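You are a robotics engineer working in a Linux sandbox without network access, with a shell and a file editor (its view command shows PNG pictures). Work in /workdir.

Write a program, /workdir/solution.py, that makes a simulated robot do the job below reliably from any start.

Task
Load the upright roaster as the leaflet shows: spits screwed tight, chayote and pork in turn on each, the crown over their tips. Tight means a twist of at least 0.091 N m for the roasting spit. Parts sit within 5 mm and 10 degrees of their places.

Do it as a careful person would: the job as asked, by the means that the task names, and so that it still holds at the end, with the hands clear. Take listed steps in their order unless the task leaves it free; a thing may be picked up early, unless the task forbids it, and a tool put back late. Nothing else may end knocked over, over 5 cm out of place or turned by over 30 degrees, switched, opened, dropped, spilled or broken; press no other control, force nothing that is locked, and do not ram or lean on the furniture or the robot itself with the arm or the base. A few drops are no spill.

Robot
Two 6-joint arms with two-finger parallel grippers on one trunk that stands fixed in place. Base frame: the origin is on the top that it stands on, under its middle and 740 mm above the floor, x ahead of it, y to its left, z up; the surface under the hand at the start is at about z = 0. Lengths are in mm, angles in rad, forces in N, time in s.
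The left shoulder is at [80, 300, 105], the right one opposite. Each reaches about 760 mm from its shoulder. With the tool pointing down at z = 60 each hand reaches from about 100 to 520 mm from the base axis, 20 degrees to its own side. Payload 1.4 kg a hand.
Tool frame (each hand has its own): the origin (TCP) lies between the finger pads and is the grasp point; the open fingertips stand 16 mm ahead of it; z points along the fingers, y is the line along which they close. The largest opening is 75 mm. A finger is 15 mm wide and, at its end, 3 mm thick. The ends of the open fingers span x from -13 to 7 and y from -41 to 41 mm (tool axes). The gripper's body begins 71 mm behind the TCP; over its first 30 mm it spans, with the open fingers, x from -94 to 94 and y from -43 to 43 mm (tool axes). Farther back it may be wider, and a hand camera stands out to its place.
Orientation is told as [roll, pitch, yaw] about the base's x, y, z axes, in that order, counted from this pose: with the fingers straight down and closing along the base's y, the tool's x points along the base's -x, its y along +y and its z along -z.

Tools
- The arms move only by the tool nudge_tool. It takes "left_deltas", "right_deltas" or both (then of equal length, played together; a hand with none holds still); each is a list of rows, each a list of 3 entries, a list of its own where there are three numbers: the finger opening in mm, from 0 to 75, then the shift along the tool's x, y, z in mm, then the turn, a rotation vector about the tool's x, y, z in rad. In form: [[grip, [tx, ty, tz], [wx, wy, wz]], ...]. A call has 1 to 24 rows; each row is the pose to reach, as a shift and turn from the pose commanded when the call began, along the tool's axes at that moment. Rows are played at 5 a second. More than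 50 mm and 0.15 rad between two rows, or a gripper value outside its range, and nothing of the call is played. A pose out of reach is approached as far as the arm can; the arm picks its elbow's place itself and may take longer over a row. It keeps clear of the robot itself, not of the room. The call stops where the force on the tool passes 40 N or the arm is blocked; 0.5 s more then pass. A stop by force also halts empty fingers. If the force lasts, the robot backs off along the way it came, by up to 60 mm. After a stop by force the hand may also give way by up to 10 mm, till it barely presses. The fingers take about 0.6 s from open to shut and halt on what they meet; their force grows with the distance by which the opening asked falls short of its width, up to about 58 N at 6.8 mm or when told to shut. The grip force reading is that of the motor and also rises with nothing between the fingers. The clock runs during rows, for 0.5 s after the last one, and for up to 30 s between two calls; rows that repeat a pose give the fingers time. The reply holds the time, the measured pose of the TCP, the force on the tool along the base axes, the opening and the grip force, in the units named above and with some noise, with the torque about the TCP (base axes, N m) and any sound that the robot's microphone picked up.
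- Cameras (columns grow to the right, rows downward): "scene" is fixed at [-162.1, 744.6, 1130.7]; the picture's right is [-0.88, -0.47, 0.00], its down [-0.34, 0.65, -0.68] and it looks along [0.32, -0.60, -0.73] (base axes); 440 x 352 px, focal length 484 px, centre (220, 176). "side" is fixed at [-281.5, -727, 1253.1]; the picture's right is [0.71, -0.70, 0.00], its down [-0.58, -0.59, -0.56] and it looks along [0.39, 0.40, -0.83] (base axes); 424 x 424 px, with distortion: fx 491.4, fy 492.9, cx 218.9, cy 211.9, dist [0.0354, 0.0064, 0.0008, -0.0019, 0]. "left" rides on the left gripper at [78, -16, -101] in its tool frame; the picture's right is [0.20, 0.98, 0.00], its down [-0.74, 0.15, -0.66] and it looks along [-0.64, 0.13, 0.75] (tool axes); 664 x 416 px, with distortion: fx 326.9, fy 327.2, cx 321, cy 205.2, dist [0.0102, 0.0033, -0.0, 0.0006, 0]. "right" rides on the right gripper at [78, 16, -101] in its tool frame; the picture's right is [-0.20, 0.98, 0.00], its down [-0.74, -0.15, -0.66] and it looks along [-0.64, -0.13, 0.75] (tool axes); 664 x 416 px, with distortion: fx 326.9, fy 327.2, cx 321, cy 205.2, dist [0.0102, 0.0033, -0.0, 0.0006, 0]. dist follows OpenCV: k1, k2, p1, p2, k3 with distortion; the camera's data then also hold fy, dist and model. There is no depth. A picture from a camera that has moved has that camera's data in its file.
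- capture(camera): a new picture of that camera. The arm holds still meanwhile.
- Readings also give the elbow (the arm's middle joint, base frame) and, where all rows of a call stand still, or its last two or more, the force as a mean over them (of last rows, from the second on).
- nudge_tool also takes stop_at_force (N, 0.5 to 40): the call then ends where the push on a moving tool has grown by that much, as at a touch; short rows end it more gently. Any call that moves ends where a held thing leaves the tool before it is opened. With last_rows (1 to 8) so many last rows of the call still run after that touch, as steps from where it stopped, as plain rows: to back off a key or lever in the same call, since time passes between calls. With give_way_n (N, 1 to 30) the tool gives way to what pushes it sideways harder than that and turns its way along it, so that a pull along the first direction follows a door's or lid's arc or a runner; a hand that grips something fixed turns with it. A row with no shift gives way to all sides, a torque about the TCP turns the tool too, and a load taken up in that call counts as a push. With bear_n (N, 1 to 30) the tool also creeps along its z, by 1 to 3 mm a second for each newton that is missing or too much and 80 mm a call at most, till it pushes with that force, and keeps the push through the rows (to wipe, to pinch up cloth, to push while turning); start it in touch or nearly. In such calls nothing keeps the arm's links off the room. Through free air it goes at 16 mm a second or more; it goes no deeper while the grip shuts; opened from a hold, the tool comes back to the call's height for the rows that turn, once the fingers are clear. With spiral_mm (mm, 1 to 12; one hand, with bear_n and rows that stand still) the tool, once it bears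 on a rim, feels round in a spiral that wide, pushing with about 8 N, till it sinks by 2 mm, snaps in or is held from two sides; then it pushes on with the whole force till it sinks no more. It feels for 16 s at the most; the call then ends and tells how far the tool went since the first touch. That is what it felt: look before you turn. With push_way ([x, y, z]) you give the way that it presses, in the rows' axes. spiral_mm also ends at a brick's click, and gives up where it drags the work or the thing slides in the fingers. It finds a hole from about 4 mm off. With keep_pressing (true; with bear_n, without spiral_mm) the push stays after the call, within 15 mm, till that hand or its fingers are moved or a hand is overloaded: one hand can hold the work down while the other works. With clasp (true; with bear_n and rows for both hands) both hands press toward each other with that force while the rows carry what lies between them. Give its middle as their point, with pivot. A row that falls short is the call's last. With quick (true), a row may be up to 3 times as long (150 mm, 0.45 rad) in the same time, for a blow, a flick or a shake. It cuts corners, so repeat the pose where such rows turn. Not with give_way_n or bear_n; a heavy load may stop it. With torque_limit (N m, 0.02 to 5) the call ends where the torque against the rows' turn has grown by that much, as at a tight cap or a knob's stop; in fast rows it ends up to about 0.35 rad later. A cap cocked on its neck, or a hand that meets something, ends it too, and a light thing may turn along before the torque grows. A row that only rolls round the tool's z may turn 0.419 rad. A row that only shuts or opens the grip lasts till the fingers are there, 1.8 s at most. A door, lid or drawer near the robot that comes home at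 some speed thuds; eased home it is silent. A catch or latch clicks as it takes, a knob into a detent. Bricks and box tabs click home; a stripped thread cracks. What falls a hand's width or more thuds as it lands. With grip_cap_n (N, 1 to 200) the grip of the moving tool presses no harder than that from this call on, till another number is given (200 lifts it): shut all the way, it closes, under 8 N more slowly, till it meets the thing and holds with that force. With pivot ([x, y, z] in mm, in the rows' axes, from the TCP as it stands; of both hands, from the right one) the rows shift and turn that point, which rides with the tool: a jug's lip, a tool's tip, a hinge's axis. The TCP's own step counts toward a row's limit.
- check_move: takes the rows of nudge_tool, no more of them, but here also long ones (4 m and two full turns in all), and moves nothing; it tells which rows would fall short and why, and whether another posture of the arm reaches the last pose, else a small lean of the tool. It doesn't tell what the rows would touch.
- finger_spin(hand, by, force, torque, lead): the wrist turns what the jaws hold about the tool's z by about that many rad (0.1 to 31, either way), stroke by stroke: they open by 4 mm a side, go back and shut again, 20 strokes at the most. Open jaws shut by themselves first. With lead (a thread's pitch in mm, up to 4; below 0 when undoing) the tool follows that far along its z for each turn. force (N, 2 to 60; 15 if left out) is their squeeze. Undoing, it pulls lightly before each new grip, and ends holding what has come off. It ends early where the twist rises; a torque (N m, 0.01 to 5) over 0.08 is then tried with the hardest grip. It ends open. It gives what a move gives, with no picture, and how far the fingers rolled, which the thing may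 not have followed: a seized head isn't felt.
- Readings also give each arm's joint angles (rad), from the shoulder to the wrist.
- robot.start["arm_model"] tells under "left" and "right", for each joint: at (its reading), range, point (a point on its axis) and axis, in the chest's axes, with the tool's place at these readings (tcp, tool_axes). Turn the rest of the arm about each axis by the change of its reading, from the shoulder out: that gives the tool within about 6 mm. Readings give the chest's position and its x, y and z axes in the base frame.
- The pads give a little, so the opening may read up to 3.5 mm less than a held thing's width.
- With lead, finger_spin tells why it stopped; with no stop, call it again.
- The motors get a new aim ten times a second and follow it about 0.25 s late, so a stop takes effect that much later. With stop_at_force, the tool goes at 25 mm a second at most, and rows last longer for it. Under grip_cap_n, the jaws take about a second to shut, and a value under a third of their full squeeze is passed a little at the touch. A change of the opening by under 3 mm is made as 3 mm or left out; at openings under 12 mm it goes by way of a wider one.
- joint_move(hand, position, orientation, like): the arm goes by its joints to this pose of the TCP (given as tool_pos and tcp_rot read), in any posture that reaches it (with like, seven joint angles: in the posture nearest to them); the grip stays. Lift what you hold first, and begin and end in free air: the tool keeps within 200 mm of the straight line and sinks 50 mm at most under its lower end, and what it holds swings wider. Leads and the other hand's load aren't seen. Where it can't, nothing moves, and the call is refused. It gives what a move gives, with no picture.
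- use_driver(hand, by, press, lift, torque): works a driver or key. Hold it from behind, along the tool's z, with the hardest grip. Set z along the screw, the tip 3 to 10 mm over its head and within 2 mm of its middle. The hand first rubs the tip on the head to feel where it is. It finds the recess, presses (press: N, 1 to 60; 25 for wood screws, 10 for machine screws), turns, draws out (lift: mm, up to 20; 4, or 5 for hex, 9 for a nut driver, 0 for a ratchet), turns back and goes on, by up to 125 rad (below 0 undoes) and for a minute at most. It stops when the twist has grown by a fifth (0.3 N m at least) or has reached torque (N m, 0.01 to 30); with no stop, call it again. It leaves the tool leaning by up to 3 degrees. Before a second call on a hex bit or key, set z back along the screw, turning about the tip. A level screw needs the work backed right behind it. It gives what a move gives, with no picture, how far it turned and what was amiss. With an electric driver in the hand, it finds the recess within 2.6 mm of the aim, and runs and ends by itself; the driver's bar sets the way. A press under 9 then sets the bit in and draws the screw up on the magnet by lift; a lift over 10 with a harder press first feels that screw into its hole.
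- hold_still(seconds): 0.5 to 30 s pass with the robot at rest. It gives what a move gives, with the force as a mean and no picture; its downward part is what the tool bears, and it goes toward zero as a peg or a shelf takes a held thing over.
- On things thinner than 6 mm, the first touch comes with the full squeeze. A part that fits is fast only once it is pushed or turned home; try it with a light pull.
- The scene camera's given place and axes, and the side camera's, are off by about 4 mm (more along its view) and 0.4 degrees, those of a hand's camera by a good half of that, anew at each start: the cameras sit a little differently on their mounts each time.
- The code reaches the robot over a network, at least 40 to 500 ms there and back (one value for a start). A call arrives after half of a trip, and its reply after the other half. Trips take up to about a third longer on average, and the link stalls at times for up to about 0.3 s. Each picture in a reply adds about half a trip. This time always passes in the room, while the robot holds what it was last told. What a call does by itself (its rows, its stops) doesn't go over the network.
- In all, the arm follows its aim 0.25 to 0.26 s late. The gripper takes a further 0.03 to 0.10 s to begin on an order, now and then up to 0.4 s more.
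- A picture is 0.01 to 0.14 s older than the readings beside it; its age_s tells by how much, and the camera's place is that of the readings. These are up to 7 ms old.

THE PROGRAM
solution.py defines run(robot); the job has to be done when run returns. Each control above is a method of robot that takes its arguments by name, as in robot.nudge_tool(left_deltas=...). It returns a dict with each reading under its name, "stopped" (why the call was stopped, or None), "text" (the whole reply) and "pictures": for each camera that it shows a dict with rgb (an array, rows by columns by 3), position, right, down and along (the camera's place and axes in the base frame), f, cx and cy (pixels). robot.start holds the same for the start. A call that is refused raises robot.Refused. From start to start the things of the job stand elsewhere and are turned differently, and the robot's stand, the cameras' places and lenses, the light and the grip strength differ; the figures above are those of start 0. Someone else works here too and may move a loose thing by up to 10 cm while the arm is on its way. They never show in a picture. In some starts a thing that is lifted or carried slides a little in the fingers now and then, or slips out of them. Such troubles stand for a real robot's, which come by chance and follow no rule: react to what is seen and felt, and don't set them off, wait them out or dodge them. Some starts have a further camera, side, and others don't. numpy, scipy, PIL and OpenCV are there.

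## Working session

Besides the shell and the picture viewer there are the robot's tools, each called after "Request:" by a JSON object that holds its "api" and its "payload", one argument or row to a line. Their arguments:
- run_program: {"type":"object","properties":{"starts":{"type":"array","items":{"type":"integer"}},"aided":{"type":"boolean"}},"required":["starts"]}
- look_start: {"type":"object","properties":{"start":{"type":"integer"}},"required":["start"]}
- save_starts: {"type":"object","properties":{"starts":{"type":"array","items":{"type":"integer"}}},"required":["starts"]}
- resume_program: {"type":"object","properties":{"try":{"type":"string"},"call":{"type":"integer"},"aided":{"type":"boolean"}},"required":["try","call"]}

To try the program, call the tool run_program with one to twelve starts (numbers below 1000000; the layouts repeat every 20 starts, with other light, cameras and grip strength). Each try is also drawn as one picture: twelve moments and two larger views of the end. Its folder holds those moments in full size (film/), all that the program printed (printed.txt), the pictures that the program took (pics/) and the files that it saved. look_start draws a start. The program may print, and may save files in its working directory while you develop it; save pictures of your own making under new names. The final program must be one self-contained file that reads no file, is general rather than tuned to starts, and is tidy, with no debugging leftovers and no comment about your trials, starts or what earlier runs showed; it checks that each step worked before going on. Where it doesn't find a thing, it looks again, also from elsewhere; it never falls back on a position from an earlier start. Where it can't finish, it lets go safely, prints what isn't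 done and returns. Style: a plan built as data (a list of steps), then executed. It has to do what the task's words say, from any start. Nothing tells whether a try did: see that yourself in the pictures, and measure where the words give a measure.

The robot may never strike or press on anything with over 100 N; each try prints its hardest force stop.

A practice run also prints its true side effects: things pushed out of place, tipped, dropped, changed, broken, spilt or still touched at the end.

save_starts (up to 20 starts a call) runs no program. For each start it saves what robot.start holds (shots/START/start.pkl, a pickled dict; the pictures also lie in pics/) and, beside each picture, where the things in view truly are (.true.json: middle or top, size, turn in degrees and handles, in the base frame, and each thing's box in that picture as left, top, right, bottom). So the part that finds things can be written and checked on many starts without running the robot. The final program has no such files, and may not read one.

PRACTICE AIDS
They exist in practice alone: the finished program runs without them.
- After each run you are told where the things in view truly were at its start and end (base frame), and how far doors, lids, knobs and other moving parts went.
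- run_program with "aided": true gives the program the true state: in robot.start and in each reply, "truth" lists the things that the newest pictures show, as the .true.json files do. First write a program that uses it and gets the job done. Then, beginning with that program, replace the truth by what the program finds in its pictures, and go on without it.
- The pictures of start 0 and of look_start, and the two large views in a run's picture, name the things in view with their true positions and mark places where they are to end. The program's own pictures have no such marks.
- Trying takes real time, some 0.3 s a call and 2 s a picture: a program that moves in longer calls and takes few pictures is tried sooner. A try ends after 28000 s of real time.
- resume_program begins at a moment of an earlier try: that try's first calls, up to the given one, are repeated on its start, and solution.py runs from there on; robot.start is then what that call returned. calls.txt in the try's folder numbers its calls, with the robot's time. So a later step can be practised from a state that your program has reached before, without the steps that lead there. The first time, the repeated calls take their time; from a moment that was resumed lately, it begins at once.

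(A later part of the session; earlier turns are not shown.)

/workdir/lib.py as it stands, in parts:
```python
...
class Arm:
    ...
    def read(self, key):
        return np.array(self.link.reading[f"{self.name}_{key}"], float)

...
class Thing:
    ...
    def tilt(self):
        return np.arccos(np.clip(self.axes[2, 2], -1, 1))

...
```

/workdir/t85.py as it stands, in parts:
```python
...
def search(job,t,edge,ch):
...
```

```bash
cd /workdir; cat > pry.py <<'E'
import sys,re,glob
for f in sorted(glob.glob(f'runs/{sys.argv[1]}_*/log.txt')):
    L=open(f).read().splitlines(); foot=None; step=0
    for i,l in enumerate(L):
        m=re.search(r'calibrated .* roast@\[\s*([-\d.]+)\s+([-\d.]+)',l)
        if m and foot is None: foot=(float(m[1]),float(m[2]))
        m=re.search(r'=== step (\d+)',l)
        if m: step=int(m[1])
        if '> pry_out' in l:
            j=next(j for j in range(i,len(L)) if '< pry_out' in L[j]); seg=L[i:j+1]
            m=re.search(r'@\[\s*([-\d.]+)\s+([-\d.]+)\s+([-\d.]+)\s*\] tilt(\d+)',l)
            r=((float(m[1])-foot[0])**2+(float(m[2])-foot[1])**2)**.5
            costs=[re.search(r'\[([\d.inf]+)',x)[1] for x in seg if '< best_snatch' in x]
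            low=[x.split('< lower')[1].split()[0] for x in seg if '< lower' in x]
            fit=[re.search(r'share ([-\d.]+)(.*)',x) for x in seg if ' fit ' in x and 'roast' not in x]
            gap=[re.search(r'gap ([\d.]+)',x)[1] for x in seg if "'grip_cap_n': 3}" in x]
            res=seg[-1].split('< pry_out')[1][:42]
            if len(sys.argv)>2 or 'TROUBLE' in res:
                print(f[14:17],step,l.split()[0],'r%.0f z%s t%s'%(r,m[3],m[4]),'cost',costs[-1],'low',low,'gap',gap,re.sub(r' +',' ',fit[0][1]+fit[0][2]).replace('vs truth','') if fit else '',res.replace('TROUBLE the ',''))
E
python3 pry.py 060; python3 pry.py 060 a | wc -l; python3 pry.py 060 a | grep True | awk '{print $4,$6,$8}' | tr '\n' ';'
```

```text
120 8 1576.3 r76 z26.9 t92 cost 3.95 low [] gap ['41.5'] 0.58  [ 0.5 0.3 -1.1] tilt90 yaw-154  right hand lost its hold
120 9 1817.6 r20 z16.5 t0 cost 12.28 low ['19.21'] gap [] 0.57  [ 0.9 -1.7 -0.5] tilt0 yaw-152  hand met something on its way
120 9 1912.5 r19 z16.5 t0 cost 12.52 low ['19.19'] gap [] 0.54  [ 1.1 -0.7 -0.5] tilt0 yaw-152  hand met something on its way
122 7 1358.5 r20 z16.5 t0 cost 12.36 low ['4.56'] gap ['37.5'] 0.40  [ 0.6 -4.3 -0.5] tilt180 yaw21  right hand lost its hold
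122 8 1684.3 r14 z16.5 t0 cost 13.21 low ['6.58'] gap [] 0.57  [-0.1 -0.7 -0.5] tilt180 yaw13  hand met something on its way
122 8 1810.5 r12 z16.5 t0 cost 10.40 low ['16.90'] gap [] 0.50  [ 0.9 -1.5 -0.5] tilt180 yaw14  hand met something on its way
122 8 1893.8 r14 z16.5 t0 cost 10.37 low ['20.42'] gap [] 0.50  [-2.3 -1.3 -0.5] tilt180 yaw14  hand met something on its way
122 10 2362.6 r44 z16.5 t0 cost inf low [] gap [] 0.18  [ 3. 0.9 -12.5] tilt62 yaw-122  pork round is not where it wa
122 16 3678.9 r11 z16.5 t0 cost 13.30 low ['10.53'] gap [] 0.58  [ 1. -1.7 -0.5] tilt180 yaw118  hand met something on its way
122 16 3778.6 r12 z16.5 t0 cost 12.85 low ['7.40'] gap [] 0.66  [ 0.8 -0.8 -0.5] tilt180 yaw118  hand met something on its way
122 16 3861.1 r12 z16.5 t0 cost 13.11 low ['4.57'] gap [] 0.66  [ 1.2 -0.7 -0.5] tilt180 yaw118  hand met something on its way
122 16 3938.8 r12 z16.5 t0 cost 14.51 low ['8.25'] gap [] 0.54  [ 2.2 -3.2 -0.5] tilt180 yaw118  hand met something on its way
124 9 1590.1 r18 z16.5 t0 cost 13.16 low ['18.61'] gap [] 0.47  [ 0.3 2.9 -0.5] tilt180 yaw-53  hand met something on its way
124 9 1665.0 r19 z16.5 t0 cost 13.30 low ['3.05'] gap ['38.5'] 0.49  [ 0.5 -0. -0.5] tilt180 yaw-53  left hand lost its hold
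124 14 2702.7 r23 z16.5 t0 cost 11.47 low ['16.64'] gap [] 0.65  [ 0.9 -2.8 -0.5] tilt180 yaw-109  hand met something on its way
124 14 2804.0 r24 z16.5 t0 cost 11.75 low ['2.66'] gap ['41.0'] 0.63  [ 2. -1.6 -0.5] tilt180 yaw-109  right hand lost its hold
124 14 2907.7 r24 z16.5 t0 cost 12.48 low ['11.98'] gap [] 0.64  [-0.5 -2.3 -0.5] tilt180 yaw-104  hand met something on its way
124 14 3005.0 r24 z16.5 t0 cost 12.43 low ['7.34'] gap [] 0.64  [ 2.2 1.5 -0.5] tilt180 yaw-103  hand met something on its way
126 13 2025.5 r25 z16.5 t0 cost 11.76 low ['4.98'] gap ['16.3'] 0.47  [ 2.2 2.5 -12.5] tilt132 yaw-159  fingers didn't shut on the ch
126 15 2540.7 r18 z16.5 t0 cost 11.86 low ['6.93'] gap [] 0.63  [ 0.4 2.1 -0.5] tilt0 yaw-120  hand met something on its way
126 17 2942.7 r43 z16.5 t0 cost 6.25 low [] gap ['42.5'] 0.60  [ 0.1 -0.1 -0.5] tilt0 yaw4  right hand lost its hold
127 7 1361.2 r23 z16.5 t0 cost 10.69 low ['3.82'] gap ['41.4'] 0.62  [-0.7 0.8 -0.5] tilt0 yaw-46  right hand lost its hold
127 9 1846.5 r42 z16.5 t0 cost 3.02 low ['4.55'] gap ['41.4'] 0.61  [ 0.4 -0.5 -0.5] tilt0 yaw127  right hand lost its hold
127 13 2822.3 r18 z16.5 t0 cost 11.27 low ['16.43'] gap [] 0.60  [-1.1 0.8 -0.5] tilt180 yaw-178  hand met something on its way
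127 18 4067.3 r28 z16.5 t0 cost 11.81 low ['5.35'] gap [] 0.63  [-0.2 -0. -0.5] tilt180 yaw-121  hand met something on its way
129 17 3115.1 r13 z16.5 t0 cost 14.10 low [] gap ['38.1'] 0.61  [-0. -1.1 -0.5] tilt180 yaw-137  right hand lost its hold
131 12 2123.0 r29 z16.5 t0 cost 9.07 low ['5.59'] gap ['16.6'] 0.28  [ -4.2 1.2 -12.5] tilt123 yaw-12  fingers didn't shut on the po
92
r19 t0 12.24;r30 t0 10.81;r80 t25 3.15;r78 t83 3.50;r9 t0 8.78;r13 t0 11.90;r60 t0 7.15;r38 t92 2.78;r74 t89 3.31;r64 t0 6.91;r24 t0 11.82;r25 t87 0.62;r19 t0 10.22;r63 t0 3.61;r66 t0 5.03;r12 t0 12.38;r67 t0 6.13;r38 t0 4.29;r69 t98 1.57;r64 t12 5.97;r59 t0 4.99;r18 t0 12.70;r42 t0 6.03;r49 t0 5.52;r53 t0 4.39;r21 t0 11.47;r65 t16 5.13;r38 t0 5.10;r76 t92 4.23;r62 t0 4.04;r60 t94 3.57;r17 t0 11.59;r62 t0 4.71;r42 t93 5.31;r50 t0 7.98;r60 t0 5.37;r278 t0 0.14;r28 t0 11.99;r58 t0 4.45;r22 t90 3.91;r54 t0 4.50;r86 t32 3.15;r22 t92 7.44;r56 t0 5.73;r45 t0 0.53;r67 t0 5.03;r65 t0 4.35;r52 t0 3.56;r64 t0 9.19;r64 t0 6.59;r41 t0 6.30;r61 t0 6.35;r19 t93 9.87;r47 t0 5.44;r37 t0 5.39;r27 t93 5.12;r73 t0 9.49;r40 t0 5.45;r37 t0 9.17;r55 t0 3.74;r121 t0 1.59;r63 t0 4.75;r65 t0 5.94;r71 t87 4.43;r68 t87 0.40;
```

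```bash
cd /workdir && ls && wc -l src/* lib.py && cat cfg.json && ls runs | tail -30
```

```text
__pycache__
build.py
cal.py
cal2.py
cal3.py
cfg.json
collect.py
dev.py
ds.py
e1.py
e2.py
e3.py
e4.py
e5.py
e6.py
e7.py
e8.py
e9.py
ed.py
exp.py
final_v1.py
final_v2.py
fing.py
fits.py
guard91.pkl
harness.py
last.sh
lg.sh
lib.py
mont.py
pics
pinches.py
pry.py
rebuild.py
runs
shots
solution.py
src
src_ctx7
start0
stub.py
sumr.sh
t1.py
t10.py
t11.py
t12.py
t13.py
t14.py
t15.py
t16.py
t17.py
t18.py
t19.py
t2.py
t20.py
t21.py
t22.py
t23.py
t24.py
t25.py
t26.py
t27.py
t3.py
t30.py
t31.py
t32.py
t4.py
t40.py
t41.py
t42.py
t43.py
t5.py
t50.py
t51.py
t52.py
t53.py
t54.py
t55.py
t56.py
t57.py
t58.py
t59.py
t6.py
t60.py
t61.py
t62.py
t63.py
t64.py
t65.py
t66.py
t67.py
t68.py
t69.py
t7.py
t70.py
t71.py
t72.py
t8.py
t80.py
t81.py
t82.py
t83.py
t84.py
t85.py
t86.py
t9.py
tr.sh
up.py
up8.py
v
x_fric.py
x_guard.py
x_pinch.py
x_route.py
x_self.py
x_tq.py
   122 src/a_base.py
   170 src/b_view.py
   351 src/c_arm.py
   154 src/d_foot.py
   455 src/d_parts.py
   165 src/d_stock.py
   148 src/e_room.py
    70 src/f_cal.py
   752 src/g_job.py
  2391 lib.py
  4778 total
{"stock":1,"drop":1,"tries":5}
051_start96
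052_start91
053_start91
054_start91
055_start91
056_start91
057_start101
057_start103
057_start105
057_start108
057_start110
057_start112
057_start114
057_start117
058_start120
058_start122
058_start124
058_start126
058_start127
058_start129
058_start131
058_start133
060_start120
060_start122
060_start124
060_start126
060_start127
060_start129
060_start131
060_start133
```

```bash
cd /workdir && cat src/g_job.py
```

```text
# ---------------------------------------------------------------- taking bearings
COUNTS = {Spit: 3, Chayote: 6, Pork: 6, Crown: 1}


class Scout:
    """Finds the roaster, calibrates the arms on it and keeps track of what lies where."""

    def __init__(self, robot):
        self.link = Link(robot)
        self.arms = [Arm(self.link, name) for name in HANDS]
        self.room = Room(self.arms)
        self.worker, self.counts, self.seed = None, dict(COUNTS), itertools.count()

    def park(self, arm):
        if np.abs(arm.q - arm.parked).max() > 0.1:
            self.room.travel(arm, arm.parked)

    def use(self, arm):
        """Give one arm the table to itself."""
        self.park(self.room.other(arm))
        self.worker = arm
        return arm

    def by_distance(self, place):
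        return sorted(self.arms, key=lambda arm: abs(apart(place, arm.chain.base) - 250))

    def look(self, arm):
        return arm.look().without(np.concatenate([self.room.posts, arm.body(hand=False), self.room.other(arm).body()]))

    def look_from(self, arm, postures):
        """A picture from each of the postures that there is a clear way to."""
        views = []
        for q in tour(postures, arm.q):
            with contextlib.suppress(NoWay):
                self.room.travel(arm, q)
                views.append(self.look(arm))
        return views

    def peek(self, arm, p, axes, points, screens=NOTHING):
        """A picture of some points from a pose, or from as near to it as shows them all from above."""
        steps = [0, 15, 35, 60], [0, -20, 20, -45], [0, -22, 22], [0, -8, 8, -16, 16, -28, 28], [0, -30, 30, -60, 60]
        rise, back, aside, swing, turn = (a.reshape(-1, 1) for a in np.meshgrid(*steps))
        level = np.array([np.cross(Z, axes[:, 1]), axes[:, 1] * [1, 1, 0]])
        q, slack = arm.chain.solve(p + rise * Z + np.hstack([back, aside]) @ level, rot(turn * DEG * Z) @ axes @ rot(swing * DEG * Y))
        effort = norm(np.hstack([rise / 2, back, aside, 2 * swing, turn]))[slack > 0.01]
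        q = q[slack > 0.01]
        if not len(q):
            raise NoWay(f"the {arm.name} hand doesn't reach there")
        shown = np.minimum(in_sight(self.room, arm, q, points, 11, screens), 1).mean(1) ** 3
        cramp = np.maximum([9, 30] - self.room.gaps(arm, q, max(arm.gap, arm.opening), arm.load, (), BOARD_Z), 0) @ [1 / 3, 1 / 25]
        for _ in range(6):
            with contextlib.suppress(NoWay):
                self.room.travel(arm, q[np.argmin(effort / 250 + cramp + arm.reluctance(q) / 25 - shown)])
                return self.look(arm)
        raise NoWay(f"the {arm.name} hand gets no view")

    def spot_foot(self):
        """The foot's middle, from the fixed camera or, where that doesn't show it, from a hand's."""
        for arm in self.arms:
            self.park(arm)
        centre = find_foot(View(self.link.picture("scene")))
        for swing, arm in itertools.product((-40, -15, -60), self.arms):
            if centre is None:
                axes = tool_axes(arm.side * swing * DEG, 12 * DEG)
                place = at_height(arm.chain.base + 230 * heading(arm.side * swing * DEG), 170)
                self.room.travel(self.use(arm), arm.chain.solve(place, axes)[0])
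                centre = find_foot(self.look(arm))
        if centre is None:
            raise Trouble("the roaster's foot is nowhere to be seen")
        return at_height(centre, 0)

    def follow_roaster(self):
        """Measure the roaster afresh, wherever it now stands. Gives the pictures."""
        roaster, fits = self.room.roaster, []
        views = self.look_over(roaster.pos, FOOT_R + 50)
        for centre in [roaster.pos] + [centre for view in views if (centre := find_foot(view)) is not None]:
            rough = refit(roaster.moved(at_height(centre, 0), roaster.axes), views, freedoms((6, 6, 0)))
            turns = rot(np.outer(np.arange(-60, 60, 3) * DEG, Z)) @ roaster.axes
            best = np.argmax(scan(rough, np.tile(rough.pos, (len(turns), 1)), turns, views))
            fits += [refit(rough.moved(rough.pos, axes), views, freedoms((3, 3, 0), (0, 0, 3))) for axes in (turns[best], roaster.axes)]
        found = max(fits, key=lambda thing: thing.share)
        if found.share > roaster.LEAST + 0.1:
            roaster.adopt(found)
        return views

    def calibrate(self, arm, first):
        """Look at the foot from unlike postures, and fit the arm's errors to the pictures."""
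        foot = self.room.roaster
        pool = viewpoints(self.room, self.use(arm), foot.pos + 15 * Z, (230, 440), lowest=100, seed=next(self.seed))
        pool = pool[(in_sight(self.room, arm, pool, foot.pos + circle(RIM_Z * Z, 70, n=8)) > 0).all(1)]
        if len(pool) < 10:
            raise Trouble(f"the {arm.name} hand can't get a view of the foot")
        views = self.look_from(arm, spread_out(pool, 10))
        seen = [(view, centre) for view in views if (centre := find_foot(view)) is not None]
        if len(seen) < 4:
            raise Trouble("the foot is not where it was")
        arm.gain = np.median([table_gain(view, centre) for view, centre in seen], 0)
        for view in views:
            view.gain = arm.gain
            view.shed()
        sightings, yaw = [], None
        for view, centre in seen:
            sighting = sight_foot(view, centre, yaw)
            if sighting and sighting["studs"] >= 2:
                sightings.append((view, sighting))
                yaw = bearing(sighting["axes"][:, 0])
        if len(sightings) < 4:
            raise Trouble("the foot's studs don't show")
        self.room.roaster, misfit = calibrate(arm, sightings, foot, first)
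        if misfit > 1.5:
            raise Trouble(f"the {arm.name} hand's pictures of the foot don't agree")
        for view in views:
            arm.place(view)
            view.shed()
        return views

    def survey(self, arm):
        """Photograph this arm's half of the table."""
        foot = self.room.roaster.pos
        cells = grid([90, foot[1] - 525], [580, foot[1] + 526], BOARD_Z, 25).reshape(-1, 3)
        behind = (cells[:, 0] > foot[0] + 150) & (np.abs(cells[:, 1] - foot[1]) < 170)
        cells = cells[(cells[:, 1] * arm.side > -30) & (apart(cells, foot) > 90) & (apart(cells, arm.chain.base) > 75) & ~behind]
        return self.look_from(arm, covering(self.room, self.use(arm), cells, 13, next(self.seed)))

    def take_bearings(self):
        """Find the roaster, calibrate both arms on it, and map the table."""
        self.room.ground, self.room.things, views = None, [], []
        for arm in self.arms:
            arm.rest()
        self.room.roaster = Roaster(self.spot_foot())
        for i, arm in enumerate(self.by_distance(self.room.roaster.pos)):
            views += self.calibrate(arm, i == 0)
            views += self.survey(arm)
        roaster = self.room.roaster
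        reaches = np.min([apart(roaster.at(roaster.STUDS), arm.chain.base) for arm in self.arms], 0)
        roaster.axes = roaster.axes @ rot(np.argmax(reaches) * 120 * DEG * Z)
        self.room.ground = Ground(roaster, views)
        self.restock(views, roaster.pos, 620)

    def restock(self, views, place, radius):
        """Replace what is known of the things round a place by what new pictures show."""
        room = self.room
        views = [view.without(room.roaster.burden) for view in views]
        cells = grid(np.maximum(place - radius - 60, [0, -900, 0]), np.minimum(place + radius + 60, [640, 900, 0]), 20)
        room.things = [thing for thing in room.things if apart(thing.middle, place) > radius]
        found = take_stock(views, cells, room.ground, self.counts, room.things + [room.roaster])
        room.things += [thing for thing in found if apart(thing.middle, place) < radius + 15]

    def look_over(self, place, radius):
        """Pictures of the surroundings of a place."""
        cells = grid(place - radius, place + radius, BOARD_Z, 20).reshape(-1, 3)
        free = between(balls(cells, 20.0)[:, None], self.room.posts) > 0
        cells = cells[(apart(cells, place) < radius) & free & ~self.room.ground.barred(cells)]
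        views = []
        for arm in self.by_distance(place):
            if len(views) < 3 and len(cells):
                views += self.look_from(self.use(arm), covering(self.room, arm, cells, 5, next(self.seed), 3))
        return views

    def look_round(self, place, radius=130.0):
        """Look afresh at the things round a place."""
        if views := self.look_over(place, radius):
            self.restock(views, place, radius)

    def loose(self, kind):
        """The things of a kind that are still to be put on; looks over the whole table when none is known."""
        if not any(type(thing) is kind for thing in self.room.things):
            self.restock([view for arm in self.arms for view in self.survey(arm)], self.room.roaster.pos, 620)
        things = [thing for thing in self.room.things if type(thing) is kind]
        if not things:
            raise Trouble(f"no {kind.name} is to be seen")
        return things

    def sight(self, thing, view, play):
        """Correct a thing's pose by a picture."""
        found = fit(thing, [view], freedoms(*play))
        if found.share < thing.LEAST:
            raise Missing(f"the {thing.name} is not where it was")
        thing.adopt(found)

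    def examine(self, arm, thing, p, axes):
        """Correct a thing's pose by a picture from near a tool pose or, failing that, from higher up."""
        arm.opening = OPEN
        with contextlib.suppress(Missing):
            return self.sight(thing, self.peek(self.use(arm), p, axes, thing.bounds()), thing.play)
        return self.sight(thing, self.peek(arm, p + 45 * Z, axes, thing.bounds()), thing.play)

    def sight_held(self, arm, view, play=None):
        """Correct how a thing sits in the hand by a picture."""
        p, axes = view.tool
        thing = arm.held.carried_by(p, axes)
        frame = orthonormal(np.column_stack([np.cross(axes[:, 1], thing.axes[:, 2]), axes[:, 1], thing.axes[:, 2]]))
        found = fit(thing, [view], freedoms(*(play or thing.PLAY_IN_HAND), frame), about=p + axes @ PAD)
        if found.share < thing.LEAST:
            raise Trouble(f"the {thing.name} doesn't sit in the hand as it should")
        arm.held = found.seen_from(p, axes)
        return found


# ---------------------------------------------------------------- moving things
DETOUR, DEAR = 7.0, 100.0
WAY_OUT = np.array([0.0, 6, 14, 25, 40, 60, 85])
cost_of = operator.itemgetter(0)


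def cheapest(costs):
    if not np.isfinite(costs.min()):
        raise NoWay("no grip is within reach")
    return np.unravel_index(np.argmin(costs), costs.shape)


class Handler(Scout):
    """Picks things up, sets fallen ones right and lays things down."""

    site = None  # where the hand is at work

    def pick_costs(self, arm, thing, held=None):
        """For each grip and turn, how awkward it is to take a thing from where it rests, or to leave it there."""
        return self.room.costs(arm, *thing.holds(held), (0, thing.LIFT if held is None else 25), thing.OPENING, [thing])

    def hold_costs(self, arm, thing, later):
        """For each grip and turn, the whole cost of taking a thing, given what it costs later on."""
        return self.pick_costs(arm, thing) + later + thing.GRIPS[2][:, None] + thing.doubt

    def allows(self, arm, p, axes):
        """Whether the robot's guard admits a tool pose with a little to spare; if not, the like of it is shunned."""
        q = arm.chain.solve(p + 4 * unit(arm.chain.base - p) - 4 * Z, axes)[0]
        if not (admitted := arm.admits(q)):
            arm.shunned.append(q)
        return admitted

    def admitted(self, arm, costs, p, axes):
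        """The cheapest of some tool poses that the guard allows."""
        for _ in range(20):
            choice = cheapest(costs)
            if self.allows(arm, p[choice], axes[choice]):
                return choice
            costs[choice] = np.inf
        raise NoWay("every grip is too close to the robot")

    def take_hold(self, arm, thing, later):
        """Look at a thing, and shut the fingers on it. Gives the grip and turn."""
        self.site = thing.middle
        p, axes = (a[cheapest(self.hold_costs(arm, thing, later))] for a in thing.holds())
        self.examine(arm, thing, p + thing.LIFT * Z, axes)
        choice = self.admitted(arm, self.hold_costs(arm, thing, later) + 4 * norm(rotvec(axes.T @ thing.holds()[1])), *thing.holds())
        p, axes = (a[choice] for a in thing.holds())
        arm.opening = thing.OPENING
        self.room.go(arm, p + thing.LIFT * Z, axes)
        arm.settle(p + thing.LIFT * Z, axes, PAD, 1.5)
        feel = isinstance(thing, Round) and thing.tilt == 0
        high = arm.lower(p, axes, 5.0, 8.0 if feel else 0.0, 6.0)
        if high is not None:
            if high > 9:
                raise Trouble(f"the fingers met something above the {thing.name}")
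            if feel:
                thing.pos[2] = (arm.pose()[0] + np.concatenate(fingers(arm.gap)) @ axes.T)[:, 2].min() - thing.BOTTOM
            arm.line(arm.pose()[0] + 1.5 * Z)
        self.grasp(arm, thing)
        return choice

    def grasp(self, arm, thing):
        """Shut the fingers on a thing; that brings its axis midway between the pads."""
        gap, held = arm.grip(0, thing.SQUEEZE), thing.seen_from(*arm.pose())
        if abs(gap - held.width) > 3.5:
            raise Trouble(f"the fingers didn't shut on the {thing.name}")
        held.pos[1] -= held.at((PAD - held.pos) @ held.axes[:, 2] * Z)[1]
        arm.held = held
        self.room.things = [other for other in self.room.things if other is not thing]

    def let_go(self, arm):
        """Open the fingers and draw them up; gives the thing where it was left."""
        thing = arm.held.righted().carried_by(*arm.pose())
        arm.held = None
        arm.grip(thing.OPENING)
        arm.lift(thing.LIFT)
        return thing

    def spots(self, thing, arms):
        """The thing at rest on free level places, those first that suit some arms best."""
        ground, reach = self.room.ground, apart(thing.BALLS, 0 * Z).max() + 9
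        places = grid([150, ground.middle - 450], [480, ground.middle + 450], 0, 20).reshape(-1, 3)
        places[:, 2] = ground.height(places)
        level = (np.abs(ground.off_boards(places)) > reach + 3) & (apart(places, ground.foot.pos) > FOOT_R + reach + 10)
        places = places[level & (between(balls(places + 10 * Z, reach)[:, None], self.room.clutter([thing])) > 18)]
        effort = sum(((apart(places, arm.chain.base) - 320) / 80) ** 2 for arm in arms) + apart(places, thing.pos) / 60 / len(arms) ** 2
        for i in peaks(places, np.exp(-effort / 10), 30, 30):
            for yaw in (0, 40, 80)[:3 if thing.TURNS == 3 else 1]:
                yield thing.moved(places[i] - thing.BOTTOM * Z, rot(yaw * DEG * Z))

    def lay_down(self, arm, spot):
        """Leave the held thing at a spot."""
< truncated lines 293-440 >
...m, thing, snatch), arm, thing, snatch)
                  for thing in things[:3] for snatch in thing.SNATCHES for arm in self.arms]
        if not offers or min(offers, key=cost_of)[0] > 19:
            return False
        _, x, arm, thing, snatch = min(offers, key=cost_of)
        roaster, self.site, arm.opening = self.room.roaster, thing.middle, OPEN
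        p, axes, out = snatch.poses(thing, x)
        view = self.peek(self.use(arm), p + WAY_OUT[-1] * out, axes, thing.bounds(), roaster.burden)
        if apart(thing.middle, roaster.pos) < FOOT_R + 30:
            local = thing.seen_from(roaster.pos, roaster.axes)
            self.sight(roaster, view, roaster.PLAY)
            thing.adopt(local.carried_by(roaster.pos, roaster.axes))
        in_front = norm(roaster.burden[:, :3] - view.pos) < norm(thing.middle - view.pos)
        self.sight(thing, view.without(roaster.burden[in_front]), np.multiply(thing.play, 0.6))
        _, x = self.best_snatch(arm, thing, snatch, x)
        if x is None or not self.allows(arm, *snatch.poses(thing, x)[:2]):
            raise NoWay(f"the {arm.name} hand doesn't get at the {thing.name}")
        p, axes, out = snatch.poses(thing, x)
        arm.opening = snatch.opening
        self.room.go(arm, p + WAY_OUT[-1] * out, axes)
        arm.settle(p + WAY_OUT[-1] * out, axes, PINCH, 1.5)
        try:
            for height in (40.0, 22.0, 0.0):
                if (short := arm.lower(p + height * out, axes, 5.0, 0.0, 6.0, out)) is not None and height + short > 6:
                    raise Trouble(f"the hand met something on its way to the {thing.name}")
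                if height:
                    arm.settle(p + height * out, axes, PINCH)
            self.grasp(arm, thing)
        finally:
            arm.line(p + WAY_OUT[-1] * out, axes, step=4.0)
        self.put_aside(arm, onward)
        return True


# ---------------------------------------------------------------- loading the roaster
NUT_HOVER = 13.0
NUT_SEARCH = (0, 0), (-1.7, 0), (1.7, 0), (-0.8, 1.5), (-0.8, -1.5), (0.8, 1.5), (0.8, -1.5), (-3.2, 0), (3.2, 0)


class Job(Handler):
    """The steps of the job."""

    def heights(self, goal):
        """How far above its place a part hovers, and from how far above it may be let go."""
        if isinstance(goal, Spit):
            return STUD_H + NUT_HOVER, 0.0
        return FLOOR_Z + SPIT_L + goal.HOVER - goal.pos[2] - goal.BOTTOM, max(85 - goal.pos[2], 4)

    def fit_costs(self, arm, goal, held=None):
        """For each grip and turn, how awkward it is to put a part in its place."""
        return self.room.costs(arm, *goal.holds(held), self.heights(goal), goal.WIDTH + 12)

    def fetch(self, kind, k):
        """Get a part into a hand that can put it in its place; first of all one that has strayed into the dish."""
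        roaster = self.room.roaster
        onward = {arm: self.fit_costs(arm, roaster.place(kind, k)).min(1, keepdims=True) for arm in self.arms}
        onward = dict(sorted([item for item in onward.items() if np.isfinite(item[1].min())], key=lambda item: item[1].min()))
        if not onward:
            raise Trouble(f"no hand reaches the {kind.name}'s place")
        for _ in range(8):
            self.empty_hands()
            things = self.loose(kind)
            things = [thing for thing in things if apart(thing.middle, roaster.pos) < FOOT_R] or things
            upright = [thing for thing in things if thing.upright]
            cost, arm, thing, later = (self.hold_offers(upright, onward) or [(np.inf, None, None, None)])[0]
            try:
                if self.bring_closer(upright, onward, cost):
                    continue
                if thing is not None:
                    self.take_hold(arm, thing, later)
                    arm.lift(25)
                    return arm
                if not (self.set_right([thing for thing in things if thing not in upright], onward) or self.pry_out(things, onward)):
                    raise Trouble(f"no hand can fetch a {kind.name}")
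            except NoWay:
                self.worker.shunned.append(self.worker.q)
        raise Trouble(f"no {kind.name} could be brought within reach")

    def over_place(self, arm, k, turn, rise=0.0):
        """The tool pose that has the held part at a height above its place."""
        p, axes = (a[0, turn] for a in self.room.roaster.place(type(arm.held), k).holds(arm.held))
        return p + rise * Z, axes

    def line_up(self, arm, k, turn, hover, play=None):
        """Measure the held part and the roaster in one picture."""
        roaster = self.room.roaster
        tops = roaster.at(roaster.STUDS) + (STUD_H if isinstance(arm.held, Spit) else SPIT_L) * Z
        points = np.concatenate([circle(top - drop * Z, 4, n=4) for top in (tops if k == MIDDLE else [tops[k]]) for drop in (0, 10)])
        view = self.peek(arm, *self.over_place(arm, k, turn, hover), points)
        self.site = roaster.pos
        held = self.sight_held(arm, view, play)
        self.sight(roaster, view.without(held.balls() + [0, 0, 0, 2]), roaster.PLAY)

    def best_turn(self, arm, k):
        return cheapest(self.fit_costs(arm, self.room.roaster.place(type(arm.held), k), arm.held))[1]

    def gauge_nut(self, arm, k, turn):
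        """Touch the stud's top with the underside of the nut, to tell how far down that is held. Tells whether it touched."""
        self.line_up(arm, k, turn, STUD_H + NUT_HOVER, ((1.5, 0.5, 6), (1, 2, 0)))
        p, axes = self.over_place(arm, k, turn, STUD_H)
        p = p + 8.5 * axes[:, 1] * np.sign((arm.pose()[0] - p) @ axes[:, 1])
        arm.settle(p + NUT_HOVER * Z, axes, arm.held.pos, 1.5)
        high = arm.lower(p, axes, 10.0, 8.0)
        if high is not None:
            arm.held.pos = arm.held.at(-high * Z)
        arm.lift(8)
        return high is not None

    def find_stud(self, arm, k, turn):
        """Lower the nut where the stud is seen and then close by, till it sinks onto it. Tells whether it did."""
        self.line_up(arm, k, turn, STUD_H + 6, ((1.5, 0.5, 0), (1, 2, 0)))
        aim, axes = self.over_place(arm, k, turn)
        for shift in NUT_SEARCH:
            p = aim + (axes[:, :2] @ shift) * [1, 1, 0]
            arm.settle(p + (STUD_H + 4) * Z, axes, arm.held.pos, 0.6)
            if (arm.lower(p, axes, 20.0, 1.0) or 0) < 6:
                return True
            arm.lift(4)
        return False

    def set_spit(self, k):
        """Set a spit's nut on its stud, unless one is there."""
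        if self.room.roaster.stacks[k]:
            return
        arm = self.fetch(Spit, k)
        turn = self.best_turn(arm, k)
        for _ in range(4):
            if self.gauge_nut(arm, k, turn) and self.find_stud(arm, k, turn):
                self.mount(arm, k)
                return
        raise Trouble("the nut doesn't go on its stud")

    def mount(self, arm, k):
        """Leave the held part on the roaster."""
        kind, arm.held = type(arm.held), None
        arm.grip(kind.WIDTH + 14)
        self.room.roaster.stacks[k].append(kind)
        self.counts[kind] -= 1
        self.withdraw(arm)

    def write_off(self, k):
        """Take the last part on a stud for not being there."""
        self.counts[self.room.roaster.stacks[k].pop()] += 1

    def rests_in_place(self, arm, goal):
        """Whether some picture from close by shows a part in its place."""
        p, axes = arm.pose()
        places = (p + back * axes[:, 0] * [1, 1, 0] + rise * Z for back, rise in ((0, 0), (25, 15), (-15, 35)))
        return any(goal.shows_in([self.peek(arm, place, axes, circle(goal.at(goal.TOP * Z), 15, n=8))]) for place in places)

    def withdraw(self, arm):
        """Draw the open fingers up over the tips."""
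        arm.lift(FLOOR_Z + SPIT_L + TIP_Z + 10 - arm.pose()[0][2])

    def stroke_room(self, arm, part):
        """For each grip and turn, how many more turns the hand can pass through clockwise, and counter-clockwise."""
        free = np.isfinite(self.room.costs(arm, *part.holds(), (0,), part.OPENING)) & (arm.chain.solve(*part.holds())[1] > 0.035)
        return [np.cumprod([np.roll(free, way * i, 1) for i in range(1, 19)], 0).sum(0) for way in (1, -1)]

    def wind(self, part, degrees, pace, **options):
        """Turn a spit on its stud clockwise by one of its parts, stroke by stroke. Tells whether a stop on torque ended it."""
        rooms = {arm: self.stroke_room(arm, part) for arm in self.arms}
        offers = self.hold_offers([part], {arm: np.where(ahead >= 2, degrees / 20 / np.clip(ahead + behind, 1, 18), np.inf)
                                           for arm, (ahead, behind) in rooms.items()})
        if not offers:
            raise Trouble(f"no hand has room to turn the {part.name}")
        _, arm, _, later = offers[0]
        choice = self.take_hold(arm, part, later)
        held, arm.held = part.seen_from(*(a[choice] for a in part.holds())), None
        now, low, high = 0, -10 * rooms[arm][0][choice], 10 * rooms[arm][1][choice]

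        def sweep(first, last, step, **options):
            angles = np.linspace(first, last, 2 + int(abs(last - first) / step))[1:]
            turns = part.axes @ rot(np.outer(angles * DEG, Z)) @ held.axes.T
            return arm.trace(part.pos - turns @ held.pos, turns, **options)

        while True:
            stopped = sweep(now, max(low, now - max(degrees, 20)), pace, **options)
            degrees -= now - low
            arm.grip(part.OPENING - 4)
            if stopped or degrees <= 0:
                break
            now = min(high, low + degrees + 10)
            sweep(low, now, STROKE_PACE)
            if abs(arm.grip(0) - part.WIDTH) > 3.5:
                raise Trouble(f"the {part.name} is no longer between the fingers")
        self.withdraw(arm)
        return stopped

    def screw_tight(self, k):
        """Run a spit down its thread by the rod, which then slips in the fingers, and tighten it by the nut."""
        roaster = self.room.roaster
        self.set_spit(k)
        try:
            for degrees in (1300, 720):
                self.wind(Spit(roaster.at(roaster.STUDS[k]) + Z, roaster.axes), degrees, STROKE_PACE)
                if self.wind(Nut(roaster.at(roaster.STUDS[k]), roaster.axes), 80, 1.2, torque_limit=TWIST):
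                    return
        except Missing:
            self.write_off(k)
            raise
        raise Trouble("the spit doesn't get tight")

    def thread(self, arm, k):
        """Bring the held part's hole over the tip, and lead it down as far as the hand has room."""
        kind, turn = type(arm.held), self.best_turn(arm, k)
        hover, _ = self.heights(self.room.roaster.place(kind, k))
        caught = hover - kind.HOVER - 14
        for nudge in (0, 0, 2.5, -2.5):
            self.line_up(arm, k, turn, hover)
            p, axes = self.over_place(arm, k, turn, caught)
            p = p + nudge * unit(axes[:, 0] * [1, 1, 0])
            arm.settle(p + (hover - caught) * Z, axes, arm.held.pos, 4.0)
            arm.settle(p + 20 * Z, axes, arm.held.pos)
            before = arm.held.pos
            if arm.lower(p, axes, 20.0, 0.0, 5.0) is None:
                self.sight_held(arm, self.look(arm))
                if norm(arm.held.pos - before) < 4:
                    break
            arm.lift(hover - caught)
        else:
            raise Trouble(f"the {kind.name} doesn't go over the tip")
        rises = np.arange(caught, 1.5, -1.0)
        p, axes = self.over_place(arm, k, turn)
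        clear = self.room.gaps(arm, arm.posture(p + np.outer(rises, Z), axes, arm.q), kind.WIDTH + 12, NOTHING, (), None)[:, 0] > 4
        arm.line(p + rises[max(np.cumprod(clear).sum() - 1, 0)] * Z, axes, step=5.0, stop_at_force=6)

    def slip_on(self, kind, k):
        """Put a round on a spit, or the crown on all three. One that slips from the fingers right over its place may yet land there."""
        roaster = self.room.roaster
        if roaster.stacks[k][-1:] != [kind]:
            arm = self.fetch(kind, k)
            try:
                self.thread(arm, k)
            except Slipped:
                if apart(arm.held.carried_by(*arm.pose()).pos, roaster.place(kind, k).pos) > 25:
                    raise
            self.site = roaster.pos
            self.mount(arm, k)
            if self.rests_in_place(arm, roaster.last(k)):
                return
        views = self.follow_roaster()
        views = best_views(roaster.last(k), views, 3)
        if not (views and roaster.last(k).shows_in(views)):
            self.write_off(k)
            raise Trouble(f"the {kind.name} isn't in its place")

    def clear_hands(self):
        self.empty_hands()
        for arm in self.arms:
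            self.park(arm)

    def recover(self):
        """After a failed step: put down what is held, and look afresh at where the hand was at work."""
        arm, site, self.site = self.worker, self.site, None
        if site is None:
            return
        arm.shunned.append(arm.q)
        if arm.loaded:
            self.unload(arm)
        else:
            site = site if arm.held is None else arm.pose()[0]
            arm.held = None
            arm.grip(min(max(arm.gap + 10, arm.opening), OPEN))
            arm.lift(40)
        self.site = None
        if apart(site, self.room.roaster.pos) < FOOT_R:
            self.follow_roaster()
        self.look_round(at_height(site, 0))

    def move_on(self):
        """Forget the troubles of a step that is done."""
        self.site = None
        for arm in self.arms:
            arm.shunned.clear()


PLAN = [
    ("find the roaster and its parts", Job.take_bearings, ()),
    *[step for k in range(3) for step in ((f"set spit {k + 1} on its stud", Job.set_spit, (k,)),
                                          (f"screw spit {k + 1} tight", Job.screw_tight, (k,)))],
    *[(f"put a {kind.name} on spit {k + 1} (layer {layer + 1})", Job.slip_on, (kind, k))
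      for layer, kind in enumerate((Chayote, Pork, Chayote, Pork)) for k in range(3)],
    ("put the crown over the tips", Job.slip_on, (Crown, MIDDLE)),
    ("take the hands clear", Job.clear_hands, ()),
]
TRIES = 8
MISHAPS = Trouble, ArithmeticError, LookupError, ValueError


def carry_out(job, title, step, arguments):
    """Do one step of the plan, with fresh tries after a trouble. Tells whether it worked."""
    for _ in range(TRIES):
        try:
            step(job, *arguments)
            job.move_on()
            return True
        except MISHAPS as trouble:
            print(f"{title}: {trouble}")
        with contextlib.suppress(*MISHAPS):
            job.recover()
    return False


def run(robot):
    job = Job(robot)
    for i, step in enumerate(PLAN):
        if not carry_out(job, *step):
            with contextlib.suppress(*MISHAPS):
                job.clear_hands()
            print("Not done:", "; ".join(title for title, _, _ in PLAN[i:]))
            return
    print("The roaster is loaded.")
```

```bash
cd /workdir && sed -n 205,365p src/g_job.py
```

```text
def cheapest(costs):
    if not np.isfinite(costs.min()):
        raise NoWay("no grip is within reach")
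    return np.unravel_index(np.argmin(costs), costs.shape)


class Handler(Scout):
    """Picks things up, sets fallen ones right and lays things down."""

    site = None  # where the hand is at work

    def pick_costs(self, arm, thing, held=None):
        """For each grip and turn, how awkward it is to take a thing from where it rests, or to leave it there."""
        return self.room.costs(arm, *thing.holds(held), (0, thing.LIFT if held is None else 25), thing.OPENING, [thing])

    def hold_costs(self, arm, thing, later):
        """For each grip and turn, the whole cost of taking a thing, given what it costs later on."""
        return self.pick_costs(arm, thing) + later + thing.GRIPS[2][:, None] + thing.doubt

    def allows(self, arm, p, axes):
        """Whether the robot's guard admits a tool pose with a little to spare; if not, the like of it is shunned."""
        q = arm.chain.solve(p + 4 * unit(arm.chain.base - p) - 4 * Z, axes)[0]
        if not (admitted := arm.admits(q)):
            arm.shunned.append(q)
        return admitted

    def admitted(self, arm, costs, p, axes):
        """The cheapest of some tool poses that the guard allows."""
        for _ in range(20):
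            choice = cheapest(costs)
            if self.allows(arm, p[choice], axes[choice]):
                return choice
            costs[choice] = np.inf
        raise NoWay("every grip is too close to the robot")

    def take_hold(self, arm, thing, later):
        """Look at a thing, and shut the fingers on it. Gives the grip and turn."""
        self.site = thing.middle
        p, axes = (a[cheapest(self.hold_costs(arm, thing, later))] for a in thing.holds())
        self.examine(arm, thing, p + thing.LIFT * Z, axes)
        choice = self.admitted(arm, self.hold_costs(arm, thing, later) + 4 * norm(rotvec(axes.T @ thing.holds()[1])), *thing.holds())
        p, axes = (a[choice] for a in thing.holds())
        arm.opening = thing.OPENING
        self.room.go(arm, p + thing.LIFT * Z, axes)
        arm.settle(p + thing.LIFT * Z, axes, PAD, 1.5)
        feel = isinstance(thing, Round) and thing.tilt == 0
        high = arm.lower(p, axes, 5.0, 8.0 if feel else 0.0, 6.0)
        if high is not None:
            if high > 9:
                raise Trouble(f"the fingers met something above the {thing.name}")
            if feel:
                thing.pos[2] = (arm.pose()[0] + np.concatenate(fingers(arm.gap)) @ axes.T)[:, 2].min() - thing.BOTTOM
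            arm.line(arm.pose()[0] + 1.5 * Z)
        self.grasp(arm, thing)
        return choice

    def grasp(self, arm, thing):
        """Shut the fingers on a thing; that brings its axis midway between the pads."""
        gap, held = arm.grip(0, thing.SQUEEZE), thing.seen_from(*arm.pose())
        if abs(gap - held.width) > 3.5:
            raise Trouble(f"the fingers didn't shut on the {thing.name}")
        held.pos[1] -= held.at((PAD - held.pos) @ held.axes[:, 2] * Z)[1]
        arm.held = held
        self.room.things = [other for other in self.room.things if other is not thing]

    def let_go(self, arm):
        """Open the fingers and draw them up; gives the thing where it was left."""
        thing = arm.held.righted().carried_by(*arm.pose())
        arm.held = None
        arm.grip(thing.OPENING)
        arm.lift(thing.LIFT)
        return thing

    def spots(self, thing, arms):
        """The thing at rest on free level places, those first that suit some arms best."""
        ground, reach = self.room.ground, apart(thing.BALLS, 0 * Z).max() + 9
        places = grid([150, ground.middle - 450], [480, ground.middle + 450], 0, 20).reshape(-1, 3)
        places[:, 2] = ground.height(places)
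        level = (np.abs(ground.off_boards(places)) > reach + 3) & (apart(places, ground.foot.pos) > FOOT_R + reach + 10)
        places = places[level & (between(balls(places + 10 * Z, reach)[:, None], self.room.clutter([thing])) > 18)]
        effort = sum(((apart(places, arm.chain.base) - 320) / 80) ** 2 for arm in arms) + apart(places, thing.pos) / 60 / len(arms) ** 2
        for i in peaks(places, np.exp(-effort / 10), 30, 30):
            for yaw in (0, 40, 80)[:3 if thing.TURNS == 3 else 1]:
                yield thing.moved(places[i] - thing.BOTTOM * Z, rot(yaw * DEG * Z))

    def lay_down(self, arm, spot):
        """Leave the held thing at a spot."""
        choice = cheapest(self.pick_costs(arm, spot, arm.held.righted()))
        p, axes = (a[choice] for a in spot.holds(arm.held.righted()))
        self.room.go(arm, p + 25 * Z, axes)
        self.site = spot.pos
        with contextlib.suppress(Trouble):
            self.sight_held(arm, self.look(arm))
        p, axes = (a[choice] for a in spot.holds(arm.held.righted()))
        arm.settle(p + 25 * Z, axes, arm.held.pos, 2.0)
        if (arm.lower(p, axes, 8.0, 2.0 if isinstance(spot, Round) else 12.0, 6.0) or 0) > 15:
            raise Trouble(f"something is in the {spot.name}'s way")
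        spot.pos[:2] = self.let_go(arm).pos[:2]
        self.room.things.append(spot)

    def best_spot(self, arm, thing, held, onward):
        """Where an arm best leaves a thing that it holds so, and what that costs; dear if no arm can take it on from there."""
        offers = [(np.inf, None)]
        for rank, spot in enumerate(self.beds(thing, arm) if held.unwieldy else self.spots(thing, [arm, *onward][:2])):
            cost = self.pick_costs(arm, spot, held.righted()).min() + rank / 4
            if cost < min(offers, key=cost_of)[0]:
                sequels = self.pinch_offers([spot], True) if held.unwieldy else self.hold_offers([spot], onward)
                offers.append((cost + min([DEAR] + [offer[0] for offer in sequels]) * bool(onward), spot))
            if len(offers) > 4 and min(offers, key=cost_of)[0] < DEAR:
                break
        return min(offers, key=cost_of)

    def put_aside(self, arm, onward):
        """Lay the held thing down; where it can be, at a spot from which some arm can take it on."""
        _, spot = self.best_spot(arm, arm.held.carried_by(*arm.pose()), arm.held, onward)
        if spot is None:
            raise Trouble(f"there is no free place for the {arm.held.name}")
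        self.lay_down(arm, spot)

    def unload(self, arm):
        """Free a hand: lay its load aside or, failing that, set it down where it is."""
        try:
            arm.lift(20)
            self.put_aside(arm, {})
        except Trouble:
            if arm.held is not None:
                arm.line(at_height(arm.pose()[0], TIP_Z), step=4.0, stop_at_force=4)
                self.room.things.append(self.let_go(arm))

    def empty_hands(self):
        for arm in self.arms:
            if arm.held is not None:
                self.unload(arm)

    def hold_offers(self, things, onward):
        """Costs with the arm and thing that can be had for them, given what each grip costs each arm later on; cheapest first."""
        offers = [(self.hold_costs(arm, thing, later).min(), arm, thing, later) for arm, later in onward.items() for thing in things]
        return sorted((offer for offer in offers if np.isfinite(offer[0])), key=cost_of)

    def bring_closer(self, things, onward, direct):
        """Move one of some things to where an arm can take it on, if that is cheaper than the direct way. Tells whether it was."""
        for cost, arm, thing, _ in self.hold_offers(things, dict.fromkeys(self.arms, DETOUR)) if direct > DETOUR else ():
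            for spot in self.spots(thing, [arm, next(iter(onward))]) if cost < direct else ():
                later = self.pick_costs(arm, spot).min(1, keepdims=True)
                if self.hold_costs(arm, thing, later + DETOUR).min() < direct and self.hold_offers([spot], onward):
                    self.take_hold(arm, thing, later)
                    arm.lift(thing.LIFT)
                    self.put_aside(arm, onward)
                    return True
        return False

    def pinch_offers(self, things, to_right):
        """Costs with the arm, fallen thing and pinch that can be had for them, cheapest first; to set it right, or only to move it."""
        offers = []
        for thing, arm in itertools.product(things, self.arms):
            costs = thing.pinch_costs(to_right) + thing.doubt
            if len(chosen := np.nonzero(np.isfinite(costs))[0]):
                costs[chosen] += self.room.costs(arm, *thing.pinches(chosen), (0, 30), thing.PINCH_OPENING, [thing])
            offers += [(costs[i], arm, thing, i) for i in np.argsort(costs)[:12] if np.isfinite(costs[i])]
        return sorted(offers, key=cost_of)
```

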